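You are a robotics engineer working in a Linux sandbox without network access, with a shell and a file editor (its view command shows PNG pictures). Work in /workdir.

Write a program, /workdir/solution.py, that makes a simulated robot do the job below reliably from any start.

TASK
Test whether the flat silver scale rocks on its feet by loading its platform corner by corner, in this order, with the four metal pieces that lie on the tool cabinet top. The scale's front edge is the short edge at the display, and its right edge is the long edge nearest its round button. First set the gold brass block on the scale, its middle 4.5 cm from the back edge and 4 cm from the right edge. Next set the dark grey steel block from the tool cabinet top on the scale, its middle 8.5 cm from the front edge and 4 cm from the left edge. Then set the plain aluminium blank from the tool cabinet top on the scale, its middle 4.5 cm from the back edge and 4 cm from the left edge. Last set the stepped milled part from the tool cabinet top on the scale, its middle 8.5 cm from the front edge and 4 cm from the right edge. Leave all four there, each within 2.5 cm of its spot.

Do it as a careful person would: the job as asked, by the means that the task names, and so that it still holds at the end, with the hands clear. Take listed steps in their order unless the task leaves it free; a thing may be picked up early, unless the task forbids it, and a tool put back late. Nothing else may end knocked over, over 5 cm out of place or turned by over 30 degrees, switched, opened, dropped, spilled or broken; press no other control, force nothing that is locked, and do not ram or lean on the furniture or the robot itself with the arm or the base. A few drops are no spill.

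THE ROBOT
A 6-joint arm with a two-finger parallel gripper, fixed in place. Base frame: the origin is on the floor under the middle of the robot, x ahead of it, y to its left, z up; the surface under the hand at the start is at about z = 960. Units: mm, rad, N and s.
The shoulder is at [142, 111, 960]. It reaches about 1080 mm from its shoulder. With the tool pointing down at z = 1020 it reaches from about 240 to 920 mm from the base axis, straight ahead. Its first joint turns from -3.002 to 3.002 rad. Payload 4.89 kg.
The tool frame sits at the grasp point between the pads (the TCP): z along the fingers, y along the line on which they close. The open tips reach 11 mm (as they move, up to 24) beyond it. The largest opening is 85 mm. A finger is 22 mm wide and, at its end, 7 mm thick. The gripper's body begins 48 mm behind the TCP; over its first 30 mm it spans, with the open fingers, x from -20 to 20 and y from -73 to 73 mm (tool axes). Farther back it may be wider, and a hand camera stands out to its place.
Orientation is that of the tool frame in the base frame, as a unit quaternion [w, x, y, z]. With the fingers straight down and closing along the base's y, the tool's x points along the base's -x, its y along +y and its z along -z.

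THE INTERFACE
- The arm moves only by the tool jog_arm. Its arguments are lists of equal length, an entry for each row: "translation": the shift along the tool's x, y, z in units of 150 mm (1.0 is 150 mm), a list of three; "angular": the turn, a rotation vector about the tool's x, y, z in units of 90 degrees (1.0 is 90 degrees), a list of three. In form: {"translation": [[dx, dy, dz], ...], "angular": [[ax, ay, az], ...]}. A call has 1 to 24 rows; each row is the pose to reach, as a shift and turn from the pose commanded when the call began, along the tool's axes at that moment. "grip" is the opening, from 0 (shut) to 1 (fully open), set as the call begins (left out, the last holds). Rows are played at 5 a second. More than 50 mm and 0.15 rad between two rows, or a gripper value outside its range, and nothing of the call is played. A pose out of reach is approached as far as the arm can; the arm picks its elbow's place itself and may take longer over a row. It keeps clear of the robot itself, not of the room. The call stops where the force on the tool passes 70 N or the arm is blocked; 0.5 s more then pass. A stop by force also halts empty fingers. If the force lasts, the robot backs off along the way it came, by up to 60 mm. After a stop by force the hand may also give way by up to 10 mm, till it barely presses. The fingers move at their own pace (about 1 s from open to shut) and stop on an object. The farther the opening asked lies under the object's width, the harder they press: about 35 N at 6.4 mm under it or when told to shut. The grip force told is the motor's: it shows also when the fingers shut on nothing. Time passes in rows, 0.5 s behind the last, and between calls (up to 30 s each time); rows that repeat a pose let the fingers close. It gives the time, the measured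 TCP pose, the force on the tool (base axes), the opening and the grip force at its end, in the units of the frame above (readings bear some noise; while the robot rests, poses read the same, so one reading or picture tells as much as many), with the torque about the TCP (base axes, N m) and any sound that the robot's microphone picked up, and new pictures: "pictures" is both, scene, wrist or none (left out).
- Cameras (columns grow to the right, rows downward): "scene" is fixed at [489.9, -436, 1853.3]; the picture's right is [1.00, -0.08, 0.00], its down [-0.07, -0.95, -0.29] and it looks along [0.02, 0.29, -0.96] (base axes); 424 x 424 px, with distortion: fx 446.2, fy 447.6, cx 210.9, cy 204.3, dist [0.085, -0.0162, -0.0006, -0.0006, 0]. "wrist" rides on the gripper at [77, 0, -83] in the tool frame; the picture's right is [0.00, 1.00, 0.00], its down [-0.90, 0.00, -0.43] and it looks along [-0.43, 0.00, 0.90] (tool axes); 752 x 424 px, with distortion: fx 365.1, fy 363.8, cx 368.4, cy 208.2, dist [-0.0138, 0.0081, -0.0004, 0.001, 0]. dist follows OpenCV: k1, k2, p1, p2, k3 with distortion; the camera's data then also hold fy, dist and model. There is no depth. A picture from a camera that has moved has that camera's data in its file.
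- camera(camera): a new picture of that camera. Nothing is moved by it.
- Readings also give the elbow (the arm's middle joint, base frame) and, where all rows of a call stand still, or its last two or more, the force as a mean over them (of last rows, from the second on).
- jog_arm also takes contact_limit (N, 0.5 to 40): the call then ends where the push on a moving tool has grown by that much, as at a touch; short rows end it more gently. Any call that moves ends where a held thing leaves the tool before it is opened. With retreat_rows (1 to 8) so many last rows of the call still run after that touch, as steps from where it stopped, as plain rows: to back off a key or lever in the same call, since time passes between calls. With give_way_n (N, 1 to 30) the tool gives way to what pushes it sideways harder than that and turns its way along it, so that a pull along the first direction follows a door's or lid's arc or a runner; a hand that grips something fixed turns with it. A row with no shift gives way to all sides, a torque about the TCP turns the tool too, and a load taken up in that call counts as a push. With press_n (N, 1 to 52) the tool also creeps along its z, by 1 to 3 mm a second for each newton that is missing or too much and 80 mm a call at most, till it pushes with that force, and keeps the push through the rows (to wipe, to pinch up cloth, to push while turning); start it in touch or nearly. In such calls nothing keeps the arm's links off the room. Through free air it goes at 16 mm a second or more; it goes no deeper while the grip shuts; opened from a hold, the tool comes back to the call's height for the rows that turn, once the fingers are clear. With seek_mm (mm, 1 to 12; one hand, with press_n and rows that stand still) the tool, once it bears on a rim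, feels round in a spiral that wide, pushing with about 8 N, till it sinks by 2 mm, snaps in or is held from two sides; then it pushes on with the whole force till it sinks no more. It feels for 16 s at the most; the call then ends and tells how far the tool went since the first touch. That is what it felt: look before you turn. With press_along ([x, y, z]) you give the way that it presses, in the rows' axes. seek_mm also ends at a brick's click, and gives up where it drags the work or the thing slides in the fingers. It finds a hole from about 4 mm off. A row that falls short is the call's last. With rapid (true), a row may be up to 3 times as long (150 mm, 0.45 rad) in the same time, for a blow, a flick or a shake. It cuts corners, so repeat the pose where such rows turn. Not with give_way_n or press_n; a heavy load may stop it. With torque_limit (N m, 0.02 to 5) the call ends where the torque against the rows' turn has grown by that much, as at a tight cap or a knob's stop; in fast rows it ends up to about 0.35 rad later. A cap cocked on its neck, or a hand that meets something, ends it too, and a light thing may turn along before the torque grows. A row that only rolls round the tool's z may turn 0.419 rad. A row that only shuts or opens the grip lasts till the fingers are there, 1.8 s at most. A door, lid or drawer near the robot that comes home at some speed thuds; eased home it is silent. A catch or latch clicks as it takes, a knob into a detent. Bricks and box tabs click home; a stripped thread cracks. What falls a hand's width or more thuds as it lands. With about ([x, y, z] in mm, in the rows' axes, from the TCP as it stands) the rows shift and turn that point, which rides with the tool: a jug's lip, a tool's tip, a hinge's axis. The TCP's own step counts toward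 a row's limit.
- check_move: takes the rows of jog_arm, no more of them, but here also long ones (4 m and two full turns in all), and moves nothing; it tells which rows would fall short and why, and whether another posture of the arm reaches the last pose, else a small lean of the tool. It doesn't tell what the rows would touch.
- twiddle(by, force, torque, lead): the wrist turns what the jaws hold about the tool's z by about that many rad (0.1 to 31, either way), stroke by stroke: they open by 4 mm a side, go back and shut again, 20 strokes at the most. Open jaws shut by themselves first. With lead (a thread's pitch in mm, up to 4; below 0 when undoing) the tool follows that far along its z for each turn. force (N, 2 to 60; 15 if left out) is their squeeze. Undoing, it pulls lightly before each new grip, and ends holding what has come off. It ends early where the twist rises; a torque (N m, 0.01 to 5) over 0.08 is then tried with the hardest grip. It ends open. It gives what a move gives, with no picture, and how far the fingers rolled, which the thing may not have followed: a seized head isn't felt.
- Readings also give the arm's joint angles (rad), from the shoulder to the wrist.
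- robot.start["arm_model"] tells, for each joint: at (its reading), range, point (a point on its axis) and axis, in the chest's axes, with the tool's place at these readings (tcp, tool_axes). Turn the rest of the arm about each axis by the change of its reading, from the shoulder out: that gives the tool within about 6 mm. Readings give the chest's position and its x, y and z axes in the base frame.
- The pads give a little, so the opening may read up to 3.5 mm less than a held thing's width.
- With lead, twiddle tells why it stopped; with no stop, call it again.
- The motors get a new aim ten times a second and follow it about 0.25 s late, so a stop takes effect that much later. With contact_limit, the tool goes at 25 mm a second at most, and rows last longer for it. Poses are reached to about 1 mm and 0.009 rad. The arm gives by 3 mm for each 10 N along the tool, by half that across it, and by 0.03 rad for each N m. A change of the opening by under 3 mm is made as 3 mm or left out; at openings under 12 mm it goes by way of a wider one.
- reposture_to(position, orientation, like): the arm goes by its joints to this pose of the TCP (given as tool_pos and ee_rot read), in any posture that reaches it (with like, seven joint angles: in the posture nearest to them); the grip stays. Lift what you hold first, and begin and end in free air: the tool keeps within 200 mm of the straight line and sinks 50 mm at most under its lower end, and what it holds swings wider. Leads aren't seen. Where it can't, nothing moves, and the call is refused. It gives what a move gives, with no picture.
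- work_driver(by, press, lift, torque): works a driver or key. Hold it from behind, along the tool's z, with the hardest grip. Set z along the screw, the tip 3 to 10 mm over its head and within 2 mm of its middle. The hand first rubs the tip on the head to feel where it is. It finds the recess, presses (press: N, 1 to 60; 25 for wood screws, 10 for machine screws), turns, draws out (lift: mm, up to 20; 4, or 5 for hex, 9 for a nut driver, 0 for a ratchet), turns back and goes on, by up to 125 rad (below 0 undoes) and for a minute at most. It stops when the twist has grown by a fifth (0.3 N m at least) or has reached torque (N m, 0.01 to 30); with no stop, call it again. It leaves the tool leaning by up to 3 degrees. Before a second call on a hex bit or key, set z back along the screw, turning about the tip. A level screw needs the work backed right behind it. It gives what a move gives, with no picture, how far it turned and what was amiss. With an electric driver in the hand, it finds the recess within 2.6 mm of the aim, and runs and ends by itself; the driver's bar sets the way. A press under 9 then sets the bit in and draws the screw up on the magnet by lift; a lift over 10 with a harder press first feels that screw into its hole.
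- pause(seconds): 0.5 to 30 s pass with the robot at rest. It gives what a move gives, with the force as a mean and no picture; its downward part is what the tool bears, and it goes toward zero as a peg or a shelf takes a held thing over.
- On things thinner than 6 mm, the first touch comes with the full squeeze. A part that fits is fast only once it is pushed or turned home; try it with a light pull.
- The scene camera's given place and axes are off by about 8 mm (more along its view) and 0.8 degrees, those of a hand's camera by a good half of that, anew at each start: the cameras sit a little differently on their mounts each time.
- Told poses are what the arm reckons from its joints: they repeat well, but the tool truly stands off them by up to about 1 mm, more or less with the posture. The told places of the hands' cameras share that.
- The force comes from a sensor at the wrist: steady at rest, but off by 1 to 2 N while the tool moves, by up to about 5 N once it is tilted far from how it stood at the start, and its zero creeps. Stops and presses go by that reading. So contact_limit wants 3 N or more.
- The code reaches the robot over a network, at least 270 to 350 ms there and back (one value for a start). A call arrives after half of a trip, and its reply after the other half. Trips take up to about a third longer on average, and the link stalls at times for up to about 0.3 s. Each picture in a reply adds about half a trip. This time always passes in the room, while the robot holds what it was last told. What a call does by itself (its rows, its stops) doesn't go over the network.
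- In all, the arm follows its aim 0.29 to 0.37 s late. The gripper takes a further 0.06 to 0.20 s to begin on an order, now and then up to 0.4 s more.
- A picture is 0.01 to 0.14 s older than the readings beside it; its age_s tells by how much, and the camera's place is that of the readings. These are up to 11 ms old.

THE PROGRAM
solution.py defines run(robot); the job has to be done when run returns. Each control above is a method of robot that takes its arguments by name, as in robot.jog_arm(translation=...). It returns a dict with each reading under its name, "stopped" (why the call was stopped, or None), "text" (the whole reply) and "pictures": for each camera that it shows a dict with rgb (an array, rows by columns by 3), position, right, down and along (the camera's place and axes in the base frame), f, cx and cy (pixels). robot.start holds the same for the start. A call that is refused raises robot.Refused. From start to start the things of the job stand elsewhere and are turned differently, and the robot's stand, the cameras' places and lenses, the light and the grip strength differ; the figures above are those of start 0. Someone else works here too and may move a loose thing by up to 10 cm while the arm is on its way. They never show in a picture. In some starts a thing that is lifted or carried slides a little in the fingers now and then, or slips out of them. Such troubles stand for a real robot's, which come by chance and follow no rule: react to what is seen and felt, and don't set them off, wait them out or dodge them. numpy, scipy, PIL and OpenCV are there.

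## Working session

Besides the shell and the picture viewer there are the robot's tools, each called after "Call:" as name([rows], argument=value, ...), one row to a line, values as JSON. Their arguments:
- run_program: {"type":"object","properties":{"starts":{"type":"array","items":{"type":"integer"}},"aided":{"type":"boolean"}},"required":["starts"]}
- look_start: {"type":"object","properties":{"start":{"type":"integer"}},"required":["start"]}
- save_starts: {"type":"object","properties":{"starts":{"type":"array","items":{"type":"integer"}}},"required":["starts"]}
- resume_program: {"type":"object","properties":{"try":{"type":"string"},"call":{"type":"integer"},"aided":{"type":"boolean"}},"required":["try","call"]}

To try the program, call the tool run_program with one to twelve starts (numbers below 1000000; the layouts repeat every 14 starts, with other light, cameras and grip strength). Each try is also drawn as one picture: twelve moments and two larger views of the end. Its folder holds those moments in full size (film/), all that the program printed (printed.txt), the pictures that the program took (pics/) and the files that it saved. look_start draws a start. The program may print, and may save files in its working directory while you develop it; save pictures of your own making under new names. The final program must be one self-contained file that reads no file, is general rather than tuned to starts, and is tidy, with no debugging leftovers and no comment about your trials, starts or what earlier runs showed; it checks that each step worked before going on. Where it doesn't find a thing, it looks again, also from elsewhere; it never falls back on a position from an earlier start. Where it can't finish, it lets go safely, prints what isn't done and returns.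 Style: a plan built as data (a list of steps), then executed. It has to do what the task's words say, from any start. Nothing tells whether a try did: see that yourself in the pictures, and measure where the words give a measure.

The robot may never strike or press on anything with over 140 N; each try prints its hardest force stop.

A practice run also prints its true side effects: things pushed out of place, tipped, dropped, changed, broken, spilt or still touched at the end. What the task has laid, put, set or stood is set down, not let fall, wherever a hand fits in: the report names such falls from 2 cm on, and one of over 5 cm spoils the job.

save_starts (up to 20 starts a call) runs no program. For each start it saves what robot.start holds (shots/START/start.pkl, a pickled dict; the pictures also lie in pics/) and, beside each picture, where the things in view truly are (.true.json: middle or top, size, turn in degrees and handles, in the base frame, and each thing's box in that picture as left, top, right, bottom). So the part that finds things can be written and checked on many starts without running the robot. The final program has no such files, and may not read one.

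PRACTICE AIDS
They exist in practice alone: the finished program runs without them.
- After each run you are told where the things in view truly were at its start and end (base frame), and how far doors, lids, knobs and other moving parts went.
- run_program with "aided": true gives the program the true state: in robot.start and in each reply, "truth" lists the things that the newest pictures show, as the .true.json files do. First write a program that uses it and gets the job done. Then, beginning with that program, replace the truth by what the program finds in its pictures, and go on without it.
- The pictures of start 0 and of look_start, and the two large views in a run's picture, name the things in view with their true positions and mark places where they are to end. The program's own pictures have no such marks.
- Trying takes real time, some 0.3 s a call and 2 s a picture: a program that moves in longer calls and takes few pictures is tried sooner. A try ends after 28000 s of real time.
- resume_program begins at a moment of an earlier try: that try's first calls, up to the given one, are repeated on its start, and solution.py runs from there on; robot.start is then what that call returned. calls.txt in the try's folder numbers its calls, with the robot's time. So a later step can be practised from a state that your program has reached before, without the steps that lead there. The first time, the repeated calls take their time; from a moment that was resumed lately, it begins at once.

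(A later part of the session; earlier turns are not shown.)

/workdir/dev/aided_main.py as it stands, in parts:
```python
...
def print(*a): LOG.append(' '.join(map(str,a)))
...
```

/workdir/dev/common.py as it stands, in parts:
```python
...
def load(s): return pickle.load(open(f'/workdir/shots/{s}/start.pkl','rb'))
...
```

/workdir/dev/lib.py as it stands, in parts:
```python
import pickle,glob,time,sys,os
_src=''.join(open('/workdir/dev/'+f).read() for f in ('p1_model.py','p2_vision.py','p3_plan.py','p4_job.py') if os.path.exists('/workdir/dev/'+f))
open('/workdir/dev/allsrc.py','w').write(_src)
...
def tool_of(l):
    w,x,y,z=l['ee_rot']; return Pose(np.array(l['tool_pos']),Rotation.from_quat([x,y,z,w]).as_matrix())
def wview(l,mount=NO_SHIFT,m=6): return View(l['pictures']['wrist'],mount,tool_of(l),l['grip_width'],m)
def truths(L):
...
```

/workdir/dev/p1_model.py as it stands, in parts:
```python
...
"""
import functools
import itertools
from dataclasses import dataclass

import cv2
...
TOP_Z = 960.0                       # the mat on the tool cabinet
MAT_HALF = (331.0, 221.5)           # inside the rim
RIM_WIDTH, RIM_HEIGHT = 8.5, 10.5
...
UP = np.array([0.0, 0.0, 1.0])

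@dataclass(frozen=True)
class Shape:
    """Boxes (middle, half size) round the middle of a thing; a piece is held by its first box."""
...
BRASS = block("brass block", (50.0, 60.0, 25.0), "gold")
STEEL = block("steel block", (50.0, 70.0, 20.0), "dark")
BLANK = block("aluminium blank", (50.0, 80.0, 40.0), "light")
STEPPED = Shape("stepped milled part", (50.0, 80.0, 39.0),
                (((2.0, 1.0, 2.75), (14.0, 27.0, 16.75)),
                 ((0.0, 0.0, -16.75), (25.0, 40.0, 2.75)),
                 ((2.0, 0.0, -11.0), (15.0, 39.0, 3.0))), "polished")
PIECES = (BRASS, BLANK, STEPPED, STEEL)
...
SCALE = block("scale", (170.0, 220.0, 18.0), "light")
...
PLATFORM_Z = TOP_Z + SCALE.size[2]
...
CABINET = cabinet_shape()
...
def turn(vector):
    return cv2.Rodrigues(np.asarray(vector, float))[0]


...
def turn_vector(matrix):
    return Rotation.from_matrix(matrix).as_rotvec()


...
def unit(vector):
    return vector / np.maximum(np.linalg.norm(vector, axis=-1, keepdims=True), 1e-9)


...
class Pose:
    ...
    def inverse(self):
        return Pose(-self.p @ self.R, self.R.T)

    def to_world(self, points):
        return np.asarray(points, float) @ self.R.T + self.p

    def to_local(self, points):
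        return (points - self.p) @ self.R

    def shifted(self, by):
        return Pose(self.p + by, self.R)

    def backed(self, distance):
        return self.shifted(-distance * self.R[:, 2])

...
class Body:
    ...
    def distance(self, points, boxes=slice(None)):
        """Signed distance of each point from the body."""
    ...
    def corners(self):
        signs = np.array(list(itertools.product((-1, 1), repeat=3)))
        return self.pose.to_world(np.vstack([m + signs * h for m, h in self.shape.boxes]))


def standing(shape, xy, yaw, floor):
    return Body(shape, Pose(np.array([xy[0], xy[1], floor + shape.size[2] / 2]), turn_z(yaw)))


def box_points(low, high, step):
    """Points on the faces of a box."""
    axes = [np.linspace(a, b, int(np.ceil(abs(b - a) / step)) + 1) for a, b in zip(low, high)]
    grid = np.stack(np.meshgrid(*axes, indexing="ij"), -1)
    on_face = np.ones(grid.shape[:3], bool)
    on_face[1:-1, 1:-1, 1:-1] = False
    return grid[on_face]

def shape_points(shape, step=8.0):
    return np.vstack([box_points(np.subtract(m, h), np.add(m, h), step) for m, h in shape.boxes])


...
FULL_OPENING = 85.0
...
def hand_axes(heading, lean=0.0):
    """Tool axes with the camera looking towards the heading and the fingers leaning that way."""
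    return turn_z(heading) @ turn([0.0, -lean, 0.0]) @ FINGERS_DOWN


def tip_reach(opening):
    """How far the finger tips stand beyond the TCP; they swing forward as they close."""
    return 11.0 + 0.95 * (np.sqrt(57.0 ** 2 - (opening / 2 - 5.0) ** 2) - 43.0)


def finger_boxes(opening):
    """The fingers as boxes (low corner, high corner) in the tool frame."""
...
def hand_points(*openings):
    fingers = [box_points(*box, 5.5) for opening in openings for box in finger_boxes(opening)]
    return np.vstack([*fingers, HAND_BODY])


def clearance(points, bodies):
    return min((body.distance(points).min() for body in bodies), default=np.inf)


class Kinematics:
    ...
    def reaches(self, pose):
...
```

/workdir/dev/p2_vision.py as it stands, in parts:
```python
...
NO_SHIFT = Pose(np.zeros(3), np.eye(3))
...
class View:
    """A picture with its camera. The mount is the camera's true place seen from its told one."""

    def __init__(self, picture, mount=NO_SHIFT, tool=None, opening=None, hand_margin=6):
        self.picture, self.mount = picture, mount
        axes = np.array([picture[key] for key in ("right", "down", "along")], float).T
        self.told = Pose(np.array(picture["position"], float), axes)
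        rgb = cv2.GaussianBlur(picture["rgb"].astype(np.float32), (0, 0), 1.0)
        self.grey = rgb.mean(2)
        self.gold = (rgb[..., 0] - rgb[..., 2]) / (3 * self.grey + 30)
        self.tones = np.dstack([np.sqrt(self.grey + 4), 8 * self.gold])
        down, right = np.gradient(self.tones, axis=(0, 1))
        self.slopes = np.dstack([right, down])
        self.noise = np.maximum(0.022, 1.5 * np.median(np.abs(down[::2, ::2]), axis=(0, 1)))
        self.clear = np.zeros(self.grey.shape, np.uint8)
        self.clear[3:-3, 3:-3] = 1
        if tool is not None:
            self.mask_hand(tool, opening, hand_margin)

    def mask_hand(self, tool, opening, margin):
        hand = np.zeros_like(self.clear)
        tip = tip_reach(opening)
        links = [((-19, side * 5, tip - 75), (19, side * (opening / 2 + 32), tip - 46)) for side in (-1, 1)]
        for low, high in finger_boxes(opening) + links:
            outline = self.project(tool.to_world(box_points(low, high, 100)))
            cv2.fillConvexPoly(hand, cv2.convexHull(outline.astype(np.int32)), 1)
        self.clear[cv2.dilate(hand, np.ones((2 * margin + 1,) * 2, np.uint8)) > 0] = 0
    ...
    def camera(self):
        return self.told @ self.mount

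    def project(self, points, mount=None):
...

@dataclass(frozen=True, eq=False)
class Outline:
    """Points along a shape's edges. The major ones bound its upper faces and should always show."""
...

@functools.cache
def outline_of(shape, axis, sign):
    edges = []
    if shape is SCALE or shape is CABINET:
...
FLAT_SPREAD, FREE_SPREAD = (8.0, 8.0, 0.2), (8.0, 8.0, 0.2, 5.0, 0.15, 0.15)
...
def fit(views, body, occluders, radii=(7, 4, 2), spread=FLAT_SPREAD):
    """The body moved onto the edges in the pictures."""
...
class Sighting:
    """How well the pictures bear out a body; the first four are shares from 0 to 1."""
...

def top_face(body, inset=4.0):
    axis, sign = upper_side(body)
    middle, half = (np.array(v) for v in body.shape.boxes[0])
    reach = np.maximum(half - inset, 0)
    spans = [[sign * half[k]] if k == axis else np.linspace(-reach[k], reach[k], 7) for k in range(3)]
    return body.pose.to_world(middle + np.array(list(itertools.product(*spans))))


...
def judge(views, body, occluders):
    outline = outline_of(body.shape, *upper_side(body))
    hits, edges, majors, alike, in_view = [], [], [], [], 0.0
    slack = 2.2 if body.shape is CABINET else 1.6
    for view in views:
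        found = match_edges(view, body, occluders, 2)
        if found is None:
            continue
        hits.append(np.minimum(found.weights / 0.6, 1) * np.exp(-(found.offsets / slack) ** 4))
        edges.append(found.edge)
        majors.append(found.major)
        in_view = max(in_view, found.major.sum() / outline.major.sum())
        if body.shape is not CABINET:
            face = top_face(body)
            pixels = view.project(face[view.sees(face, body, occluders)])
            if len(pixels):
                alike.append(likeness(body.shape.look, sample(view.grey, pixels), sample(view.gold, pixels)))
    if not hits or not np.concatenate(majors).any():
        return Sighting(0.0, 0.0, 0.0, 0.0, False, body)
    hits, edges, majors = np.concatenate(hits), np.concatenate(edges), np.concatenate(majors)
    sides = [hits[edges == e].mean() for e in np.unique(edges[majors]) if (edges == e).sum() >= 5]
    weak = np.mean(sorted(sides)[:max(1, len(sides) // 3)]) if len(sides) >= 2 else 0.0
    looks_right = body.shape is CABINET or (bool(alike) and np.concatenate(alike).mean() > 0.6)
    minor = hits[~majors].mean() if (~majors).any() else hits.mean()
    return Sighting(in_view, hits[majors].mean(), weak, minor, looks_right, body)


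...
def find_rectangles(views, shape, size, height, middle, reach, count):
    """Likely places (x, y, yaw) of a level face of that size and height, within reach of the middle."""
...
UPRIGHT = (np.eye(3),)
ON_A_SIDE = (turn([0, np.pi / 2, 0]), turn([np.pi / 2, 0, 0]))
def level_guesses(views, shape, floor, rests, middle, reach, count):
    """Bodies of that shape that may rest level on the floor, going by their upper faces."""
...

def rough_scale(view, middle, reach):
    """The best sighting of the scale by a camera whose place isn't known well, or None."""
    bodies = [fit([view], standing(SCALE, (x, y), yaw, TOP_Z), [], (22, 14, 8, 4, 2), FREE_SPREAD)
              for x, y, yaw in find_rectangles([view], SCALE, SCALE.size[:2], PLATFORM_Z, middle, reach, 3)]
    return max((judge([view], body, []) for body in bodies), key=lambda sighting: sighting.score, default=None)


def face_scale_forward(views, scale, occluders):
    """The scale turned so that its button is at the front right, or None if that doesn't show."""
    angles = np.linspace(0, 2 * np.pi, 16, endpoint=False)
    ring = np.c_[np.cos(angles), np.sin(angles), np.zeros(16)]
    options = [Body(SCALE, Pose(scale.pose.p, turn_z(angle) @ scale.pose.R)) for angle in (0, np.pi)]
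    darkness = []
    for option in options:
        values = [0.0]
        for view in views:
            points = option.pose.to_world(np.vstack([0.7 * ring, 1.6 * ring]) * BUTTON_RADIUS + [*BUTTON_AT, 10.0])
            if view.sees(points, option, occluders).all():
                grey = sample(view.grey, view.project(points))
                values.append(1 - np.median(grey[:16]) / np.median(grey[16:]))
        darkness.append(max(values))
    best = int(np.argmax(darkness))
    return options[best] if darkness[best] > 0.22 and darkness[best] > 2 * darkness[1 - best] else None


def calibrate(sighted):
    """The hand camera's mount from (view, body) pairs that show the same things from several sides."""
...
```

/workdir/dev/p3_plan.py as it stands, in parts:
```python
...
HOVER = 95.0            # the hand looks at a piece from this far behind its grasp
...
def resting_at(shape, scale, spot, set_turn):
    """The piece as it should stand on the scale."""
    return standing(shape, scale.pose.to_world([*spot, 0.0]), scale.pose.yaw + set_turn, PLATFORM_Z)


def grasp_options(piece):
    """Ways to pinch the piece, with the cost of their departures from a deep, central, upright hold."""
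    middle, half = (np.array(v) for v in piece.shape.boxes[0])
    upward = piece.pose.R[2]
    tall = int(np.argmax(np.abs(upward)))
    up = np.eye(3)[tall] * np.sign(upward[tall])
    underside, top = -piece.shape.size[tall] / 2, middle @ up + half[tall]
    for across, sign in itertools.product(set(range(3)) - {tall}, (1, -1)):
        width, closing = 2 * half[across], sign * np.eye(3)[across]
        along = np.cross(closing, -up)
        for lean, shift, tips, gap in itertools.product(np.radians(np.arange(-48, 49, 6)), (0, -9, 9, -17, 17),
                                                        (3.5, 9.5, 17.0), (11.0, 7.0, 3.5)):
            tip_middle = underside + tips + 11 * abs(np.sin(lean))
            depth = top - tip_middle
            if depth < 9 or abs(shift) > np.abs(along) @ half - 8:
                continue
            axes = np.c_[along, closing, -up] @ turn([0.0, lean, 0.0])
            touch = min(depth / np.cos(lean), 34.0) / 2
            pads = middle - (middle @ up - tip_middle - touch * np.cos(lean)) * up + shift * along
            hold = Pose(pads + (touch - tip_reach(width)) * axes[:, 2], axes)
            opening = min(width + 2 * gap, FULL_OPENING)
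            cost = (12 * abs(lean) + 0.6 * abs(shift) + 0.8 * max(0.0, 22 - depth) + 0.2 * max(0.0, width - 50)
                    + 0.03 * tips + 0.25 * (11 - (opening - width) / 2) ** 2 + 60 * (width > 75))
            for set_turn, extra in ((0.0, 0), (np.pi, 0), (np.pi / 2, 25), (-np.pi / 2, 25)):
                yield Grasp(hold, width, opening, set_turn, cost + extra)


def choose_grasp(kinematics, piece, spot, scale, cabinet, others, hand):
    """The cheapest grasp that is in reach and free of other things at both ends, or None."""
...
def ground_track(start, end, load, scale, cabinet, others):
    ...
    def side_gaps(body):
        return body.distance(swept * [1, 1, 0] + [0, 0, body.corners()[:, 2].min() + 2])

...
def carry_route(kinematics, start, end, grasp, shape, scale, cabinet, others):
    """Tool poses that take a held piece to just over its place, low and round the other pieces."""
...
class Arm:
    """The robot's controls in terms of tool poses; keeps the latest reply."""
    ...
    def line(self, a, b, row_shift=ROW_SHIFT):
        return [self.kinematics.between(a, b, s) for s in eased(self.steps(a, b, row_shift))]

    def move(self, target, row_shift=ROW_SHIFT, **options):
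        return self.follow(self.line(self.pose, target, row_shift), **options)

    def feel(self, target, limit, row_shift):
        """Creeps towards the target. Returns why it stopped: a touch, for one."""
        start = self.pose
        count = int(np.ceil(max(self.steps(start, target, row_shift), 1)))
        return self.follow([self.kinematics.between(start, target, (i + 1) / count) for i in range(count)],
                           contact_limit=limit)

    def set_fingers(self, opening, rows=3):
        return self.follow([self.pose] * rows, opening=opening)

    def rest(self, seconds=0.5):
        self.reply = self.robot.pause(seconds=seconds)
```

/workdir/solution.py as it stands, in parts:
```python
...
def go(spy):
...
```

```bash
cd /workdir; grep -E "held|touch" runs/004_start7/log.txt | sed -n 1,26p | cut -c1-210; python - <<'E'
import pickle
L=pickle.load(open('/workdir/runs/004_start7/log.pkl','rb'))
print(L[18]['text']); print(L[18].keys()); print(L[18].get('pictures',{}).keys())
print([l['text'] for l in L if l['tag']=='held set' and l['stopped']][0])
E
```

```text
9 held close jog_arm t 26.4 [786.0, -262.8, 983.3] F [1.1, 0.2, 0.7] w 50.0 40.5  
10 held lift jog_arm t 29.0 [785.7, -263.2, 1022.6] F [0.1, -0.1, 0.1] w 23.2 1.2 STOP stopped in row 6: the held thing left the tool; the commanded pose is now the measured one 
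16 held close jog_arm t 43.2 [785.8, -264.1, 984.0] F [-1.5, -0.7, 1.3] w 50.0 40.4  
17 held lift jog_arm t 46.0 [786.3, -264.0, 1023.6] F [-0.7, -0.7, -5.8] w 50.0 39.9  
18 held carry jog_arm t 49.1 [591.9, -291.1, 1026.2] F [0.1, -0.4, 0.1] w 11.2 1.6 STOP stopped in row 11: the held thing left the tool; the commanded pose is now the measured one 
24 held close jog_arm t 66.0 [659.9, -269.0, 981.9] F [0.6, -1.7, 0.4] w 60.0 40.6  
25 held lift jog_arm t 68.7 [659.9, -268.8, 1022.1] F [0.0, -0.1, -6.4] w 60.0 40.5  
26 held carry jog_arm t 71.3 [574.1, -298.1, 1022.3] F [0.2, 0.0, -6.2] w 60.0 40.7  
27 held set pause t 72.9 [574.2, -298.1, 1022.1] F [0.2, 0.0, -6.2] w 60.0 40.6  
28 held set jog_arm t 76.6 [574.2, -298.1, 1000.1] F [-0.3, -0.2, -4.4] w 60.0 40.2 STOP stopped in row 14: the force on the tool changed by as much as was asked; the commanded pose now lies on the row's line, 
   touch at [ 0.3  0.1 -0.2]
29 held set pause t 77.9 [574.3, -298.0, 1000.2] F [-0.4, 0.3, -5.5] w 60.0 40.1  
30 held release jog_arm t 79.9 [574.3, -298.0, 1000.2] F [-0.4, -0.2, 0.4] w 72.4 0.1  
31 held release jog_arm t 82.3 [573.8, -298.2, 1115.4] F [-0.2, -0.5, 0.5] w 72.4 0.1  
36 held close jog_arm t 96.5 [669.9, -159.4, 984.1] F [0.3, -1.5, 0.7] w 50.0 40.4  
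37 held lift jog_arm t 99.3 [669.9, -159.0, 1024.2] F [-0.3, -0.2, -5.7] w 50.0 40.2  
38 held carry jog_arm t 101.8 [682.5, -289.0, 1024.4] F [-0.4, 0.2, 0.0] w 10.4 1.4 STOP stopped in row 8: the held thing left the tool; the commanded pose is now the measured one 
44 held close jog_arm t 116.1 [677.6, -221.0, 984.8] F [0.0, -0.2, 0.3] w 50.0 40.1  
45 held lift jog_arm t 118.9 [676.9, -221.0, 1024.0] F [-0.1, -0.5, -5.3] w 50.0 40.1  
46 held carry jog_arm t 122.9 [574.3, -425.2, 1023.0] F [0.0, 0.1, -4.6] w 50.0 40.0  
47 held set pause t 124.5 [574.4, -425.1, 1023.0] F [-0.2, 0.2, -4.8] w 50.0 40.7  
48 held set jog_arm t 128.2 [574.5, -425.9, 1002.9] F [-0.2, -0.5, -4.6] w 50.0 39.5 STOP stopped in row 14: the force on the tool changed by as much as was asked; the commanded pose now lies on the row's line,
   touch at [ 0.6 -0.4  0.5]
49 held set pause t 129.5 [574.5, -425.9, 1003.1] F [-0.2, -0.5, -4.6] w 50.0 40.2  
50 held release jog_arm t 131.4 [574.3, -425.4, 1003.1] F [-0.5, -0.5, 0.4] w 62.4 0.1  
51 held release jog_arm t 133.8 [573.8, -425.8, 1117.5] F [-0.5, -0.2, 0.4] w 62.4 0.0  
t: 49.1
tool_pos: [591.9, -291.1, 1026.2]
ee_rot: [0.0, 0.382, 0.924, -0.001]
contact_force: [0.1, -0.4, 0.1]
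moment: [0.04, 0.02, -0.02]
grip_width: 11.2
grasp_force: 1.6
joint angles: [-0.723, 0.269, 0.0, 1.564, 1.833, 1.573, 0.061]
elbow: [149.1, -69.8, 1370.0]
joints allow a turn about the tool's z of: [2.967, -2.967]
chest position: [0.1, 0.2, 960.0]
chest axes: [[1.0, 0.0, 0.0], [0.0, 1.0, 0.0], [0.0, 0.0, 1.0]]
stopped in row 11: the held thing left the tool; the commanded pose is now the measured one
dict_keys(['stopped', 'text', 't', 'tool_pos', 'ee_rot', 'contact_force', 'moment', 'grip_width', 'grasp_force', 'joint angles', 'elbow', "joints allow a turn about the tool's z of", 'chest position', 'chest axes', 'stopped in row 11', 'truth', 'pictures', 'tag'])
dict_keys(['scene', 'wrist'])
t: 76.6
tool_pos: [574.2, -298.1, 1000.1]
ee_rot: [0.001, -0.384, 0.924, 0.0]
contact_force: [-0.3, -0.2, -4.4]
moment: [-0.03, -0.02, -0.01]
grip_width: 60.0
grasp_force: 40.2
joint angles: [-0.754, 0.258, 0.0, 1.648, 1.906, 1.569, -1.541]
elbow: [143.9, -68.8, 1371.2]
joints allow a turn about the tool's z of: [4.538, -1.396]
chest position: [0.2, 0.2, 960.0]
chest axes: [[1.0, 0.0, -0.0001], [0.0, 1.0, 0.0001], [0.0001, -0.0001, 1.0]]
stopped in row 14: the force on the tool changed by as much as was asked; the commanded pose now lies on the row's line, as far along as the tool got
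```

```bash
cd /workdir/dev; python - <<'E'
s=open('p2_vision.py').read()
a=s.index('def rough_scale');b=s.index('def face_scale_forward')
s=s[:a]+'''def leaning_guesses(level, prop):
    """The level body tilted in a few ways, as if one side of it lay on the prop."""
    foot = np.r_[level.pose.p[:2], prop.corners()[:, 2].min() + 9]
    away = unit(np.array([prop.distance(foot + 12 * d) - prop.distance(foot - 12 * d) for d in np.eye(3)[:2]]))
    half_tall = level.shape.size[2] / 2
    for angle in (0.2, 0.38, 0.58):
        axes = turn(angle * np.array([-away[1], away[0], 0.0])) @ level.pose.R
        yield Body(level.shape, Pose(level.pose.p + half_tall * (UP - axes[:, 2]), axes))


def best_of(sightings):
    return max(sightings, key=lambda sighting: sighting.score, default=UNSEEN)


def sight_cabinet(view):
    """The best sighting of the cabinet's rim round the middle of the picture."""
    eye, along = view.camera.p, view.camera.R[:, 2]
    middle = eye + along * (TOP_Z - eye[2]) / along[2]
    places = find_rectangles([view], CABINET, CABINET.size[:2], TOP_Z + RIM_HEIGHT / 2, middle, 400, 4)
    bodies = [fit([view], standing(CABINET, (x, y), yaw, TOP_Z), [], (9, 6, 3, 2), (15, 15, 0.1, 12, 0.01, 0.01))
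              for x, y, yaw in places]
    return best_of(seen for seen in (judge([view], body, []) for body in bodies) if seen.in_view > 0.7)


def sight_scale(view, cabinet):
    """The best sighting of the scale by a camera whose place isn't known well."""
    places = find_rectangles([view], SCALE, SCALE.size[:2], PLATFORM_Z, cabinet.pose.p, 320, 3)
    bodies = [fit([view], standing(SCALE, (x, y), yaw, TOP_Z), [], (22, 14, 8, 4, 2), FREE_SPREAD)
              for x, y, yaw in places]
    return best_of(seen for seen in (judge([view], body, []) for body in bodies) if seen.in_view > 0.55)


'''+s[b:]
s=s.replace('''def top_face(''','''UNSEEN = Sighting(0.0, 0.0, 0.0, 0.0, False, None)


def top_face(''')
s=s.replace("        return Sighting(0.0, 0.0, 0.0, 0.0, False, body)\n","        return UNSEEN\n")
s+='''

def follow_edges(views, body, occluders, slack=5.0, spread=FLAT_SPREAD):
    """A sighting of a body that is expected within about slack of its pose."""
    widest = max(slack * view.picture["f"] / np.linalg.norm(view.camera.p - body.pose.p) for view in views)
    radii = [radius for radius in (20, 12) if radius < 1.3 * widest] + [7, 4, 2]
    return judge(views, fit(views, body, occluders, radii, spread), occluders)


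# ---------------------------------------------------------------- keeping track of the things

SURE, LIKELY, PLAUSIBLE = 0.72, 0.62, 0.5       # scores of sightings


class Bench:
    """What stands where on the cabinet top, as last seen."""

    def __init__(self):
        self.cabinet = self.scale = None
        self.pieces = {}

    def others(self, shape):
        return [body for body in self.pieces.values() if body.shape is not shape]

    def floor_under(self, point):
        return PLATFORM_Z if self.scale.distance(np.r_[point[:2], self.scale.pose.p[2]]) < 0 else TOP_Z

    def on_platform(self, body):
        return body.pose.R[2, 2] > 0.99 and abs(body.underside - PLATFORM_Z) < 3

    def possible(self, body):
        """Whether a piece can rest so: inside the rim, in nothing else, and not in the air."""
        points = body.pose.to_world(shape_points(body.shape))
        floors = (self.floor_under(body.pose.p),) if body.level else (TOP_Z, PLATFORM_Z)
        return ((np.abs(self.cabinet.pose.to_local(body.pose.p)[:2]) < MAT_HALF).all()
                and clearance(points, [self.scale, self.cabinet, *self.others(body.shape)]) > -5
                and any(abs(body.underside - floor) < 5 for floor in floors))

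    def follow(self, views, shape):
        """A sighting of the piece at about its last place."""
        body = self.pieces[shape]
        return follow_edges(views, body, self.others(shape), spread=FLAT_SPREAD if body.level else FREE_SPREAD)

    def best_fit(self, views, guesses, radii, spread):
        sightings = []
        for guess in guesses:
            others = self.others(guess.shape)
            body = fit(views, guess, others, radii, spread)
            if self.possible(body):
                sightings.append(judge(views, body, others))
        return best_of(seen for seen in sightings if seen.in_view > 0.7)

    def search_level(self, views, shape, middle, reach, rests=UPRIGHT):
        """The best sighting of the piece resting level, on the mat or on the scale."""
        guesses = [guess for floor in (TOP_Z, PLATFORM_Z)
                   for guess in level_guesses(views, shape, floor, rests, middle, reach, 6)
                   if self.floor_under(guess.pose.p) == floor]
        return self.best_fit(views, guesses, (5, 3, 2), FLAT_SPREAD)

    def search_leaning(self, views, shape, middle, reach):
        """The best sighting of the piece with one side up on the scale, the rim or another piece."""
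        guesses = []
        for view, floor in itertools.product(views[-2:], (TOP_Z, PLATFORM_Z)):
            props = [self.scale, self.cabinet] * (floor == TOP_Z)
            props += [body for body in self.others(shape) if abs(body.underside - floor) < 5]
            for level in level_guesses([view], shape, floor + 8, UPRIGHT, middle, reach, 3) if props else ():
                points = level.pose.to_world(shape_points(shape)) - 8 * UP
                for prop in props:
                    if prop.distance(points).min() < 3 and prop.distance(level.pose.p - 8 * UP) > -8:
                        guesses += [guess.set_on(floor) for guess in leaning_guesses(level, prop)]
        return self.best_fit(views, guesses, (16, 10, 6, 3, 2), FREE_SPREAD)

    def locate(self, views, shape, middle, reach):
        """Searches the pictures for the piece, however it rests. Returns whether they show it."""
        seen = self.search_level(views, shape, middle, reach)
        if seen.score < SURE:
            seen = best_of([seen, self.search_level(views, shape, middle, reach, ON_A_SIDE),
                            self.search_leaning(views, shape, middle, reach)])
        if seen.score >= LIKELY:
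            self.pieces[shape] = seen.body
        return seen.score >= LIKELY

    def confirm(self, views, shape):
        """Brings the piece's place up to date. Returns whether the pictures show it there or near there."""
        seen = self.follow(views, shape)
        if seen.score < SURE and seen.in_view > 0.55:
            elsewhere = self.search_level(views, shape, self.pieces[shape].pose.p, 130)
            if elsewhere.score >= max(SURE, seen.score + 0.05):
                seen = elsewhere
        shown = seen.score >= PLAUSIBLE and seen.in_view > 0.4
        if shown:
            self.pieces[shape] = seen.body
        return shown

    def confirm_scale(self, views, occluders):
        """Brings the scale's place up to date. Returns False if the pictures show that it has gone from there."""
        seen = follow_edges(views, self.scale, occluders)
        if seen.score >= SURE and seen.in_view > 0.6:
            self.scale = seen.body
        return seen.in_view < 0.2 or seen.support > 0.6

    def move_scale(self, scale):
        """Notes a new place of the scale; what stood on it has gone along."""
        if self.scale is not None:
            ride = scale.pose @ self.scale.pose.inverse()
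            self.pieces = {shape: Body(shape, ride @ body.pose) if self.on_platform(body) else body
                           for shape, body in self.pieces.items()}
        self.scale = scale
'''
open('p2_vision.py','w').write(s)
s=open('p1_model.py').read()
s=s.replace('''        return self.pose.to_world(np.vstack([m + signs * h for m, h in self.shape.boxes]))
''','''        return self.pose.to_world(np.vstack([m + signs * h for m, h in self.shape.boxes]))

    @property
    def underside(self):
        return self.corners()[:, 2].min()

    @property
    def level(self):
        return np.abs(self.pose.R[2]).max() > 0.9999

    def set_on(self, floor):
        return Body(self.shape, self.pose.shifted((floor - self.underside) * UP))
''')
s=s.replace('''def shape_points(shape, step=8.0):
    return np.vstack([box_points(np.subtract(m, h), np.add(m, h), step) for m, h in shape.boxes])''','''@functools.cache
def shape_points(shape):
    return np.vstack([box_points(np.subtract(m, h), np.add(m, h), 8.0) for m, h in shape.boxes])''')
s=s.replace('''@dataclass(frozen=True)
class Shape:''','''@dataclass(frozen=True, eq=False)
class Shape:''')
s=s.replace('''    def backed(self, distance):''','''    def gap_to(self, other, lever=40.0):
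        """About how far a point at the lever's length moves between the two poses."""
        return np.linalg.norm(other.p - self.p) + lever * np.linalg.norm(turn_vector(self.R.T @ other.R))

    def backed(self, distance):''')
open('p1_model.py','w').write(s)
s=open('p3_plan.py').read()
s=s.replace("(3.5, 9.5, 17.0), (11.0","(3.5, 9.5, 17.0, 22.0), (11.0")
s=s.replace("body.corners()[:, 2].min() + 2]","body.underside + 2]")
open('p3_plan.py','w').write(s)
s=open('p2_vision.py').read()
s=s.replace("prop.corners()[:, 2].min() + 9]","max(prop.underside, TOP_Z) + 9]")
open('p2_vision.py','w').write(s)
E
cat > p4_job.py <<'E'


# ---------------------------------------------------------------- the job

ON_SPOT, STILL_ON_SPOT = 10.0, 18.0     # how far off a piece may be when set down, and at the end
MOST_ATTEMPTS = 16
LAST_LOOK = 42.0                        # the fingers are still over all pieces this far behind a grasp
SIGHT_LINE = np.array([-np.sin(0.26), 0.0, np.cos(0.26)])   # tool axes; passes clear of the fingers


class Unfinished(Exception):
    """The job can't go on."""


@dataclass(frozen=True)
class Load:
    """A piece and its spot, measured from the scale's front or back edge and its left or right edge."""
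    shape: Shape
    end: str
    from_end: float
    side: str
    from_side: float

    @property
    def spot(self):
        return ({"right": 1, "left": -1}[self.side] * (SCALE.size[0] / 2 - self.from_side),
                {"back": 1, "front": -1}[self.end] * (SCALE.size[1] / 2 - self.from_end))


class Job:
    def __init__(self, robot):
        self.arm, self.bench = Arm(robot), Bench()
        self.kinematics = self.arm.kinematics
        self.eye = self.arm.pose.to_local(np.array(robot.start["pictures"]["wrist"]["position"], float))
        self.mount = None
        self.held = None

    # ---- getting about and looking

    def view(self):
        """The hand camera's picture in the latest reply."""
        return View(self.arm.reply["pictures"]["wrist"], self.mount or NO_SHIFT, self.arm.pose, self.arm.opening,
                    hand_margin=6 if self.mount else 30)

    def rooms(self, pose):
        """How far the open hand is from the wall and lamps, and over the tallest thing there may be."""
        points = pose.to_world(OPEN_HAND)
        return np.array([self.bench.cabinet.distance(points).min(), points[:, 2].min() - PLATFORM_Z - BLANK.size[2]])

    def travel(self, target, **options):
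        """Takes the empty hand to a pose, over all things and clear of the wall."""
        start, cabinet = self.arm.pose, self.bench.cabinet.pose
        needed = np.minimum.reduce([self.rooms(start) - 2, self.rooms(target) - 2, [25.0, 20.0]])
        over_front = []
        for pose in (start, target):
            x, y, z = cabinet.to_local(pose.p)
            over_front.append(Pose(cabinet.to_world([x, min(y, -30.0), max(z, 170.0)]), pose.R))
        for stops in ([start, target], [start, start.backed(50), target.backed(50), target],
                      [start, *over_front, target]):
            rows = [row for a, b in zip(stops, stops[1:]) for row in self.arm.line(a, b)]
            if all((self.rooms(row) >= needed).all() and self.kinematics.reaches(row) for row in rows[1::2]):
                break
        stopped = self.arm.follow(rows, opening=FULL_OPENING, pictures="wrist", **options)
        if stopped:
            raise Unfinished(f"the arm was stopped on its way ({stopped})")
        return self.view()

    def vantage(self, target, distance, swing):
        """A free pose from which the camera looks at the target, turned by swing from facing the wall."""
        facing_wall = self.bench.cabinet.pose.yaw + np.pi / 2
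        for share, lean in itertools.product((1.0, 0.7, 0.4, 0.0), np.radians([0, 10, 20, 30])):
            axes = hand_axes(facing_wall + share * swing, lean)
            pose = Pose(target - axes @ (self.eye + distance * SIGHT_LINE), axes)
            if (self.rooms(pose) > [50, 20]).all() and self.kinematics.reaches(pose):
                return pose
        return None

    def look_at(self, targets, distance, swings):
        poses = [self.vantage(np.r_[target[:2], TOP_Z], distance, swing)
                 for swing in np.radians(swings) for target in targets]
        return [self.travel(pose) for pose in poses if pose]

    def look_all_over(self, swing):
        places = ((150, -80), (-150, -80), (-150, 80), (150, 80))
        return self.look_at([self.bench.cabinet.pose.to_world([x, y, 0]) for x, y in places], 370, [swing])

    # ---- finding things

    def find_cabinet(self):
        """Finds the cabinet top with the scene camera, drawing the arm back out of the picture if need be."""
        seen = sight_cabinet(View(self.arm.reply["pictures"]["scene"]))
        for _ in range(3):
            pose = self.arm.pose
            back = pose.shifted(-90 * unit(pose.p * [1, 1, 0]))
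            if seen.score >= SURE:
                break
            self.arm.move(back if self.kinematics.reaches(back) else pose, pictures="scene")
            seen = best_of([seen, sight_cabinet(View(self.arm.reply["pictures"]["scene"]))])
        if seen.score < PLAUSIBLE:
            raise Unfinished("the tool cabinet top wasn't found")
        pose = seen.body.pose
        wall_behind = pose.R[:2, 1] @ pose.p[:2] > 0
        self.bench.cabinet = standing(CABINET, pose.p, pose.yaw + (0.0 if wall_behind else np.pi), TOP_Z)

    def sight_scale_in(self, views):
        sightings = [(view, sight_scale(view, self.bench.cabinet)) for view in views]
        return [(view, seen.body) for view, seen in sightings if seen.score >= SURE]

    def settle_scale(self, views, rough):
        """Fits the scale to the pictures and tells its front from its back. Returns whether that worked."""
        pieces = list(self.bench.pieces.values())
        seen = follow_edges(views, standing(SCALE, rough.pose.p, rough.pose.yaw, TOP_Z), pieces, slack=15)
        scale = face_scale_forward(views, seen.body, pieces) if seen.score >= LIKELY else None
        if scale:
            self.bench.move_scale(scale)
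        return scale is not None

    def adopt_mount(self, views, sighted):
        """Calibrates the hand camera and returns the views corrected by it, or None if they don't agree."""
        mount, miss = calibrate(sighted)
        if miss > 1.0:
            return None
        self.mount = mount
        return [view.remounted(mount) for view in views]

    def survey(self):
        """Calibrates the hand camera on the things themselves and notes where they are."""
        bench = self.bench
        for swing in (0, 35, -35):
            views = self.look_all_over(swing)
            sighted = self.sight_scale_in(views)
            if sighted:
                close = self.look_at([sighted[-1][1].pose.p], 310, (-65, 65))
                sighted += self.sight_scale_in(close)
                views = self.adopt_mount(views + close, sighted) if len(sighted) >= 3 else None
                if views and self.settle_scale(views, sighted[-1][1]):
                    break
        else:
            raise Unfinished("the scale wasn't found")
        rim = follow_edges(views, bench.cabinet, [], slack=20)
        if rim.support > 0.6:
            bench.cabinet = rim.body
        for shape in PIECES:
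            bench.locate(views, shape, bench.cabinet.pose.p, np.hypot(*MAT_HALF))
        sightings = [(view, follow_edges([view], body, bench.others(body.shape))) for view in views
                     for body in (bench.scale, *bench.others(STEPPED)) if body.level]
        views = self.adopt_mount(views, [(view, seen.body) for view, seen in sightings if seen.score >= SURE]) or views
        self.take_stock(views)
        for shape in PIECES:
            if shape not in bench.pieces:
                self.find_piece(shape)

    def find_scale(self):
        for swing in (0, 35, -35):
            views = self.look_all_over(swing)
            if any(self.settle_scale(views, rough) for _, rough in self.sight_scale_in(views)):
                return views
        raise Unfinished("the scale wasn't found again")

    def take_stock(self, views):
        """Brings all places up to date. Returns the pieces that the pictures bear out."""
        if not self.bench.confirm_scale(views, list(self.bench.pieces.values())):
            views = self.find_scale()
        return [shape for shape in list(self.bench.pieces) if self.bench.confirm(views, shape)]

    def find_piece(self, shape):
        """Looks for a piece from several sides round its last place, and then all over the cabinet top."""
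        last = self.bench.pieces.pop(shape, None)
        for near, swings in ((True, (-40, 40)), (False, 0), (True, (-90, 0, 90)), (False, 40), (False, -40)):
            if near and last is None:
                continue
            middle, reach = (last.pose.p, 150) if near else (self.bench.cabinet.pose.p, np.hypot(*MAT_HALF))
            views = self.look_at([middle], 310, swings) if near else self.look_all_over(swings)
            if views:
                self.take_stock(views)
                if self.bench.locate(views, shape, middle, reach):
                    return
        raise Unfinished(f"the {shape.name} wasn't found")

    # ---- handling a piece

    def miss_of(self, load):
        """How far the piece is from its spot; endless if it doesn't stand on the platform."""
        piece = self.bench.pieces[load.shape]
        if not self.bench.on_platform(piece):
            return np.inf
        return np.linalg.norm(self.bench.scale.pose.to_local(piece.pose.p)[:2] - load.spot)

    def aim(self, load):
        """Hovers over the piece till a grasp is planned for where it is seen to be. Returns it, or None."""
        bench, shape = self.bench, load.shape
        for _ in range(4):
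            piece = bench.pieces[shape]
            grasp = choose_grasp(self.kinematics, piece, load.spot, bench.scale, bench.cabinet, bench.others(shape),
                                 self.arm.pose)
            if grasp is None:
                return None
            hover, before = (piece.pose @ grasp.hold).backed(HOVER), [bench.scale, *bench.pieces.values()]
            if shape not in self.take_stock([self.travel(hover)]):
                return None
            after = [bench.scale, *bench.pieces.values()]
            if hover.gap_to(self.arm.pose) < 5 and all(a.pose.gap_to(b.pose) < 5 for a, b in zip(before, after)):
                return grasp
        return None

    def still_there(self, shape):
        """Whether the latest picture shows the piece where it is expected; its place is refined if so."""
        seen = self.bench.follow([self.view()], shape)
        there = seen.support > 0.55 and seen.body.pose.gap_to(self.bench.pieces[shape].pose) < 6
        if there and seen.score >= SURE:
            self.bench.pieces[shape] = seen.body
        return there

    def grip(self, shape, grasp):
        """Goes down round the piece and shuts the fingers. Returns whether they hold it; if not, backs off."""
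        arm, pieces = self.arm, self.bench.pieces
        hover = arm.pose
        near = (pieces[shape].pose @ grasp.hold).backed(LAST_LOOK)
        ready = (not arm.move(near, opening=grasp.opening, pictures="wrist") and self.still_there(shape)
                 and not arm.feel(pieces[shape].pose @ grasp.hold, 8, 5, pictures="wrist") and self.still_there(shape))
        if ready:
            arm.set_fingers(0, rows=5)
            if self.holds(grasp):
                self.held = grasp
                return True
            arm.set_fingers(grasp.opening)
        arm.move(hover, 25)
        return False

    def holds(self, grasp):
        return abs(self.arm.opening - grasp.width) < 5

    def measure_hold(self, shape, grasp):
        """The grasp as the latest picture shows it, in case the piece has slid in the fingers."""
        tool, view = self.arm.pose, self.view()
        expected = tool @ grasp.hold.inverse()
        others = self.bench.others(shape)
        seen = UNSEEN
        for slide in ((0, 0, 0), (0, 0, 7), (0, 0, 14), (7, 0, 4), (-7, 0, 4)):
            if seen.score < SURE:
                guess = Body(shape, expected.shifted(tool.R @ slide))
                seen = best_of([seen, follow_edges([view], guess, others, spread=FREE_SPREAD)])
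        if seen.score < PLAUSIBLE or not 5 < seen.body.pose.gap_to(expected) < 35:
            return grasp
        return replace(grasp, hold=seen.body.pose.inverse() @ tool)

    def carry(self, route):
        """Lifts the piece and follows the route. Returns whether it is still in the hand at the end."""
        stopped = self.arm.move(route[0], 12) or self.arm.follow(route[1:], pictures="wrist")
        if (stopped and "left the tool" in stopped) or not self.holds(self.held):
            self.let_go()
        elif stopped:
            self.set_down(self.arm.pose)
        return self.held is not None

    def set_down(self, place):
        """Lowers the piece through the given tool pose till what is under it bears it, and lets go."""
        arm = self.arm
        arm.rest()
        hanging = arm.support
        lowest = np.r_[place.p[:2], TOP_Z]
        for _ in range(3):
            if arm.pose.p[2] > lowest[2] and self.holds(self.held):
                arm.feel(Pose(lowest, place.R), 8, 2)
                arm.follow([arm.pose.shifted(-2 * UP)] * 3)
                if arm.support > hanging + 3:
                    break
        self.let_go()

    def let_go(self):
        """Opens the fingers where they are and draws the hand up from between the things."""
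        self.arm.set_fingers(self.held.release)
        self.held = None
        pose = self.left_at = self.arm.pose
        ways = [pose.backed(HOVER + 20), pose.backed(HOVER), pose.shifted(HOVER * UP)]
        free = [way for way in ways if self.rooms(way)[0] > 10 and self.kinematics.reaches(way)]
        self.arm.move((free or ways)[0], 25, pictures="wrist")

    def attempt(self, load):
        """Takes the piece to its spot once. Returns whether it was set down there and is seen to stand."""
        bench, shape = self.bench, load.shape
        grasp = self.aim(load)
        if grasp is None:
            return False
        place = resting_at(shape, bench.scale, load.spot, grasp.set_turn).pose @ grasp.hold
        route = carry_route(self.kinematics, bench.pieces[shape].pose @ grasp.hold, place, grasp, shape,
                            bench.scale, bench.cabinet, bench.others(shape))
        if route is None or not self.grip(shape, grasp):
            return False
        pick, delivered = self.arm.pose, False
        if self.carry(route):
            grasp = self.measure_hold(shape, grasp)
            carried = Body(shape, self.arm.pose @ grasp.hold.inverse())
            if bench.confirm_scale([self.view()], [carried, *bench.others(shape)]):
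                place = resting_at(shape, bench.scale, load.spot, grasp.set_turn).pose @ grasp.hold
                delivered = self.carry([Pose(np.r_[place.p[:2], self.arm.pose.p[2]], place.R)])
                if delivered:
                    self.set_down(place)
            elif self.carry(route[::-1]):
                self.set_down(pick)
        left = self.left_at @ grasp.hold.inverse()
        bench.pieces[shape] = standing(shape, left.p, left.yaw, bench.floor_under(left.p))
        return delivered and shape in self.take_stock([self.view()])

    def place(self, load):
        for _ in range(MOST_ATTEMPTS):
            if not self.attempt(load):
                self.find_piece(load.shape)
            if self.miss_of(load) < ON_SPOT:
                return
        raise Unfinished(f"the {load.shape.name} couldn't be set on its spot")

    def check(self, loads):
        """Looks at the scale from two sides and puts right what isn't on its spot."""
        for _ in range(3):
            shown = self.take_stock(self.look_at([self.bench.scale.pose.p], 320, (35, -35)))
            for load in loads:
                if load.shape not in shown:
                    self.find_piece(load.shape)
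            astray = [load for load in loads if self.miss_of(load) > STILL_ON_SPOT]
            if not astray:
                return
            for load in astray:
                self.place(load)
        raise Unfinished("the pieces don't stay on their spots")

    def stand_clear(self):
        """Leaves the hand empty and well over the front of the cabinet top."""
        if self.held:
            self.set_down(self.arm.pose)
        if self.bench.cabinet:
            pose = self.vantage(self.bench.cabinet.pose.to_world([0.0, -110.0, 0.0]), 350, 0.0)
            self.travel(pose or self.arm.pose)


# ---------------------------------------------------------------- the plan

@dataclass(frozen=True)
class Step:
    words: str
    action: Callable
    arguments: tuple = ()


LOADS = [Load(BRASS, "back", 45.0, "right", 40.0),
         Load(STEEL, "front", 85.0, "left", 40.0),
         Load(BLANK, "back", 45.0, "left", 40.0),
         Load(STEPPED, "front", 85.0, "right", 40.0)]

PLAN = [Step("find the tool cabinet top", Job.find_cabinet),
        Step("find the scale and the four pieces", Job.survey),
        *(Step(f"set the {load.shape.name} on the scale, {load.end} {load.side}", Job.place, (load,))
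          for load in LOADS),
        Step("check that all four are on their spots", Job.check, (LOADS,)),
        Step("move the hand clear", Job.stand_clear)]


def run(robot):
    job = Job(robot)
    for number, step in enumerate(PLAN):
        try:
            step.action(job, *step.arguments)
        except (Unfinished, robot.Refused) as trouble:
            print(f"Stopped: {trouble}.")
            print("Not done: " + "; ".join(later.words for later in PLAN[number:]) + ".")
            with contextlib.suppress(Unfinished, robot.Refused):
                job.stand_clear()
            return
    print("Done: the four pieces stand on their spots.")
E
python - <<'E'
s=open('p1_model.py').read()
s=s.replace("import functools\nimport itertools\nfrom dataclasses import dataclass\n","import contextlib\nimport copy\nimport functools\nimport itertools\nfrom dataclasses import dataclass, replace\nfrom typing import Callable\n")
s=s.replace('''def clearance(points''','''OPEN_HAND = hand_points(FULL_OPENING)


def clearance(points''')
open('p1_model.py','w').write(s)
s=open('p2_vision.py').read()
s=s.replace('''    def __init__(self, picture, mount=NO_SHIFT, tool=None, opening=None, hand_margin=6):
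        self.picture, self.mount = picture, mount
''','''    def __init__(self, picture, mount=None, tool=None, opening=None):
        self.picture, self.tool, self.opening = picture, tool, opening
''')
s=s.replace('''        self.clear = np.zeros(self.grey.shape, np.uint8)
        self.clear[3:-3, 3:-3] = 1
        if tool is not None:
            self.mask_hand(tool, opening, hand_margin)

    def mask_hand(self, tool, opening, margin):
        hand = np.zeros_like(self.clear)
        tip = tip_reach(opening)
        links = [((-19, side * 5, tip - 75), (19, side * (opening / 2 + 32), tip - 46)) for side in (-1, 1)]
        for low, high in finger_boxes(opening) + links:
            outline = self.project(tool.to_world(box_points(low, high, 100)))
''','''        self.set_mount(mount)

    def set_mount(self, mount):
        self.mount = mount or NO_SHIFT
        self.clear = np.zeros(self.grey.shape, np.uint8)
        self.clear[3:-3, 3:-3] = 1
        if self.tool:
            self.mask_hand(margin=6 if mount else 30)

    def mask_hand(self, margin):
        hand = np.zeros_like(self.clear)
        tip = tip_reach(self.opening)
        links = [((-19, side * 5, tip - 75), (19, side * (self.opening / 2 + 32), tip - 46)) for side in (-1, 1)]
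        for low, high in finger_boxes(self.opening) + links:
            outline = self.project(self.tool.to_world(box_points(low, high, 100)))
''')
open('p2_vision.py','w').write(s)
s=open('p1_model.py').read().replace("import copy\n","");open('p1_model.py','w').write(s)
s=open('p4_job.py').read()
s=s.replace('''self.mount or NO_SHIFT, self.arm.pose, self.arm.opening,
                    hand_margin=6 if self.mount else 30)''','''self.mount, self.arm.pose, self.arm.opening)''')
s=s.replace('''        """Calibrates the hand camera and returns the views corrected by it, or None if they don't agree."""
        mount, miss = calibrate(sighted)
        if miss > 1.0:
            return None
        self.mount = mount
        return [view.remounted(mount) for view in views]
''','''        """Calibrates the hand camera and corrects the views by it. Returns whether the sightings agree."""
        mount, miss = calibrate(sighted) if len(sighted) >= 3 else (None, np.inf)
        if miss < 1.0:
            self.mount = mount
            for view in views:
                view.set_mount(mount)
        return miss < 1.0
''')
s=s.replace('''                sighted += self.sight_scale_in(close)
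                views = self.adopt_mount(views + close, sighted) if len(sighted) >= 3 else None
                if views and self.settle_scale(views, sighted[-1][1]):
''','''                views, sighted = views + close, sighted + self.sight_scale_in(close)
                if self.adopt_mount(views, sighted) and self.settle_scale(views, sighted[-1][1]):
''')
s=s.replace("        views = self.adopt_mount(views, [(view, seen.body) for view, seen in sightings if seen.score >= SURE]) or views\n","        self.adopt_mount(views, [(view, seen.body) for view, seen in sightings if seen.score >= SURE])\n")
s=s.replace("        self.held = None\n\n    # ---- getting","        self.held = self.left_at = None\n\n    # ---- getting")
open('p4_job.py','w').write(s)
s=open('p3_plan.py').read()
s=s.replace("def feel(self, target, limit, row_shift):","def feel(self, target, limit, row_shift, **options):").replace("contact_limit=limit)","contact_limit=limit, **options)")
open('p3_plan.py','w').write(s)
s=open('lib.py').read()
s=s.replace("def wview(l,mount=NO_SHIFT,m=6): return View(l['pictures']['wrist'],mount,tool_of(l),l['grip_width'],m)","def wview(l,mount=None): return View(l['pictures']['wrist'],mount,tool_of(l),l['grip_width'])")
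open('lib.py','w').write(s)
E
cat > spy.py <<'E'


# ======== development logging only
import pickle, time, traceback
LOG=[]; STACK=[]
def note(*a): LOG.append(' '.join(map(str,a)))
def show(x):
    if isinstance(x,Sighting): return f"<{x.score:.2f} v{x.in_view:.2f} s{x.support:.2f} w{x.weak_side:.2f} {'' if x.looks_right else 'LOOK '}{show(x.body)}>"
    if isinstance(x,Body): return f"{x.shape.name[:5]}{np.round(x.pose.p,1).tolist()} y{np.degrees(x.pose.yaw):.0f} t{np.degrees(np.arccos(min(1,x.pose.R[2,2]))):.0f}"
    if isinstance(x,Shape): return x.name[:5]
    if isinstance(x,Load): return x.shape.name[:5]
    if isinstance(x,Grasp): return f"G(w{x.width:.0f} o{x.opening:.0f} st{np.degrees(x.set_turn):.0f} c{x.cost:.0f} {np.round(x.hold.p,1).tolist()} lean{np.degrees(np.arccos(np.clip(-x.hold.R[2,2],-1,1))):.0f})"
    if isinstance(x,Pose): return f"P{np.round(x.p,1).tolist()}"
    if isinstance(x,(list,tuple)): return '['+','.join(show(y) for y in x[:5])+']'
    if isinstance(x,(bool,np.bool_,type(None),str,int)): return str(x)
    if isinstance(x,float): return f'{x:.2f}'
    return '.'
def traced(f,name):
    def g(*a,**k):
        STACK.append(name); t0=time.process_time()
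        try: r=f(*a,**k)
        finally: STACK.pop()
        note(' '*len(STACK)+name,*[show(x) for x in a if isinstance(x,(Shape,Load))],'->',show(r),f'({time.process_time()-t0:.1f}s)' if time.process_time()-t0>1 else '')
        return r
    return g
for _n in 'follow search_level search_leaning locate confirm_scale'.split(): setattr(Bench,_n,traced(getattr(Bench,_n),_n))
for _n in 'settle_scale adopt_mount find_scale find_piece miss_of aim still_there grip measure_hold carry set_down attempt'.split(): setattr(Job,_n,traced(getattr(Job,_n),_n))
for _n in 'sight_cabinet sight_scale calibrate choose_grasp'.split(): globals()[_n]=traced(globals()[_n],_n)
_fe=follow_edges
def follow_edges(*a,**k):
    r=_fe(*a,**k)
    if STACK and STACK[-1] in('confirm_scale','measure_hold','settle_scale') or a[1].shape is CABINET: note(' '*len(STACK)+'fe',show(r))
    return r
JOB=[]
_init=Job.__init__
def _ji(s,r): _init(s,r); JOB.append(s)
Job.__init__=_ji
class Spy:
    def __init__(s,r): s.r=r; s.start=r.start; s.Refused=r.Refused; s.log=[]; s.rec(r.start,'start')
    def rec(s,rep,n):
        rep=dict(rep); rep['tag']='/'.join(STACK); j=JOB[-1] if JOB else None
        if j and j.bench.scale: rep['belief']={b.shape.name:(b.pose.p,b.pose.R) for b in (j.bench.cabinet,j.bench.scale,*j.bench.pieces.values())}; rep['mount']=(j.mount.p,j.mount.R)
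        s.log.append(rep)
        note(f'#{len(s.log)-1}',rep['tag'],n,'t',rep.get('t'),rep.get('tool_pos'),'F',rep.get('contact_force'),'w',rep.get('grip_width'),'STOP '+str(rep['stopped'])[:70] if rep.get('stopped') else '',[l for l in rep['text'].split('\n') if 'sound' in l or 'heard' in l] or '')
    def __getattr__(s,n):
        def f(**k):
            rep=getattr(s.r,n)(**k); s.rec(rep,n); return rep
        return f
_run=run
def run(robot):
    LOG.clear(); spy=Spy(robot)
    try: _run(spy)
    except Exception: note(traceback.format_exc()); print(traceback.format_exc()[-600:])
    finally: open('log.txt','w').write('\n'.join(LOG)); pickle.dump(spy.log,open('log.pkl','wb'))
E
cat > build.sh <<'E'
#!/bin/bash
cd /workdir/dev; cat p1_model.py p2_vision.py p3_plan.py p4_job.py "$@" > ../solution.py; cd ..; python -c "import solution" && wc -l solution.py; rm -rf __pycache__
E
chmod +x build.sh; ./build.sh spy.py
```

```text
1486 solution.py
```

Call:
run_program(starts=[0,1], aided=true)

```text
start 0: the program ran to its end; ended at 198 s after 58 calls; force stops 0; side effects: none; picture: runs/005_start0/film.png
truly, at the start (base frame, mm): brass block middle [747.0, -185.0, 972.0], turned 171.0 degrees; parts scale pan top [568.0, -285.0, 978.0], turned 45.0 degrees; steel block middle [680.0, -86.0, 970.0], turned 45.0 degrees; aluminium blank middle [853.0, -53.0, 980.0], turned 45.0 degrees; unchecked part middle [740.0, -22.0, 980.0], turned 45.0 degrees; parts scale middle [580.0, -298.0, 969.0], turned 45.0 degrees; parts scale tare button middle [680.0, -320.0, 979.0], slid to -0.0 (shut 0.0, open 2.0); top tool cabinet drawer middle [579.0, -155.0, 872.0], slid to 0.0 (shut 0.0, open 375.0)
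truly, at the end (base frame, mm): brass block middle [564.0, -213.0, 990.0], turned -135.0 degrees; parts scale pan top [568.0, -285.0, 978.0], turned 45.0 degrees; steel block middle [570.0, -350.0, 988.0], turned 45.0 degrees; aluminium blank middle [503.0, -283.0, 998.0], turned 45.0 degrees; unchecked part middle [630.0, -283.0, 998.0], turned 45.0 degrees; parts scale middle [580.0, -298.0, 969.0], turned 45.0 degrees; parts scale tare button middle [680.0, -320.0, 979.0], slid to -0.0 (shut 0.0, open 2.0); top tool cabinet drawer middle [579.0, -155.0, 872.0], slid to 0.0 (shut 0.0, open 375.0)
truly, parts that move: parts scale tare button slides from 0 (shut) to 2 (open) mm: -0 at the start, -0 to -0 on the way, -0 at the end; top tool cabinet drawer slides from 0 (shut) to 375 (open) mm: 0 at the start, 0 to 0 on the way, 0 at the end
Done: the four pieces stand on their spots.

start 1: the program ran to its end; ended at 236 s after 72 calls; force stops 0; side effects: none; picture: runs/005_start1/film.png
truly, at the start (base frame, mm): brass block middle [768.0, -234.0, 972.0], turned 55.0 degrees; parts scale pan top [572.0, -360.0, 978.0], turned 45.0 degrees; steel block middle [695.0, -188.0, 970.0], turned 41.0 degrees; aluminium blank middle [918.0, -260.0, 980.0], turned 45.0 degrees; unchecked part middle [776.0, -103.0, 980.0], turned 45.0 degrees
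truly, at the end (base frame, mm): brass block middle [578.0, -297.0, 990.0], turned 47.0 degrees; parts scale pan top [572.0, -360.0, 978.0], turned 45.0 degrees; steel block middle [569.0, -424.0, 988.0], turned 43.0 degrees; aluminium blank middle [508.0, -358.0, 998.0], turned 45.0 degrees; unchecked part middle [635.0, -357.0, 998.0], turned 45.0 degrees; parts scale middle [585.0, -373.0, 969.0], turned 45.0 degrees; parts scale tare button middle [684.0, -395.0, 979.0], slid to -0.0 (shut 0.0, open 2.0); top tool cabinet drawer middle [579.0, -226.0, 872.0], slid to 0.0 (shut 0.0, open 375.0)
truly, parts that move: parts scale tare button slides from 0 (shut) to 2 (open) mm: -0 at the start, -0 to -0 on the way, -0 at the end; top tool cabinet drawer slides from 0 (shut) to 375 (open) mm: 0 at the start, 0 to 0 on the way, 0 at the end
Done: the four pieces stand on their spots.
```

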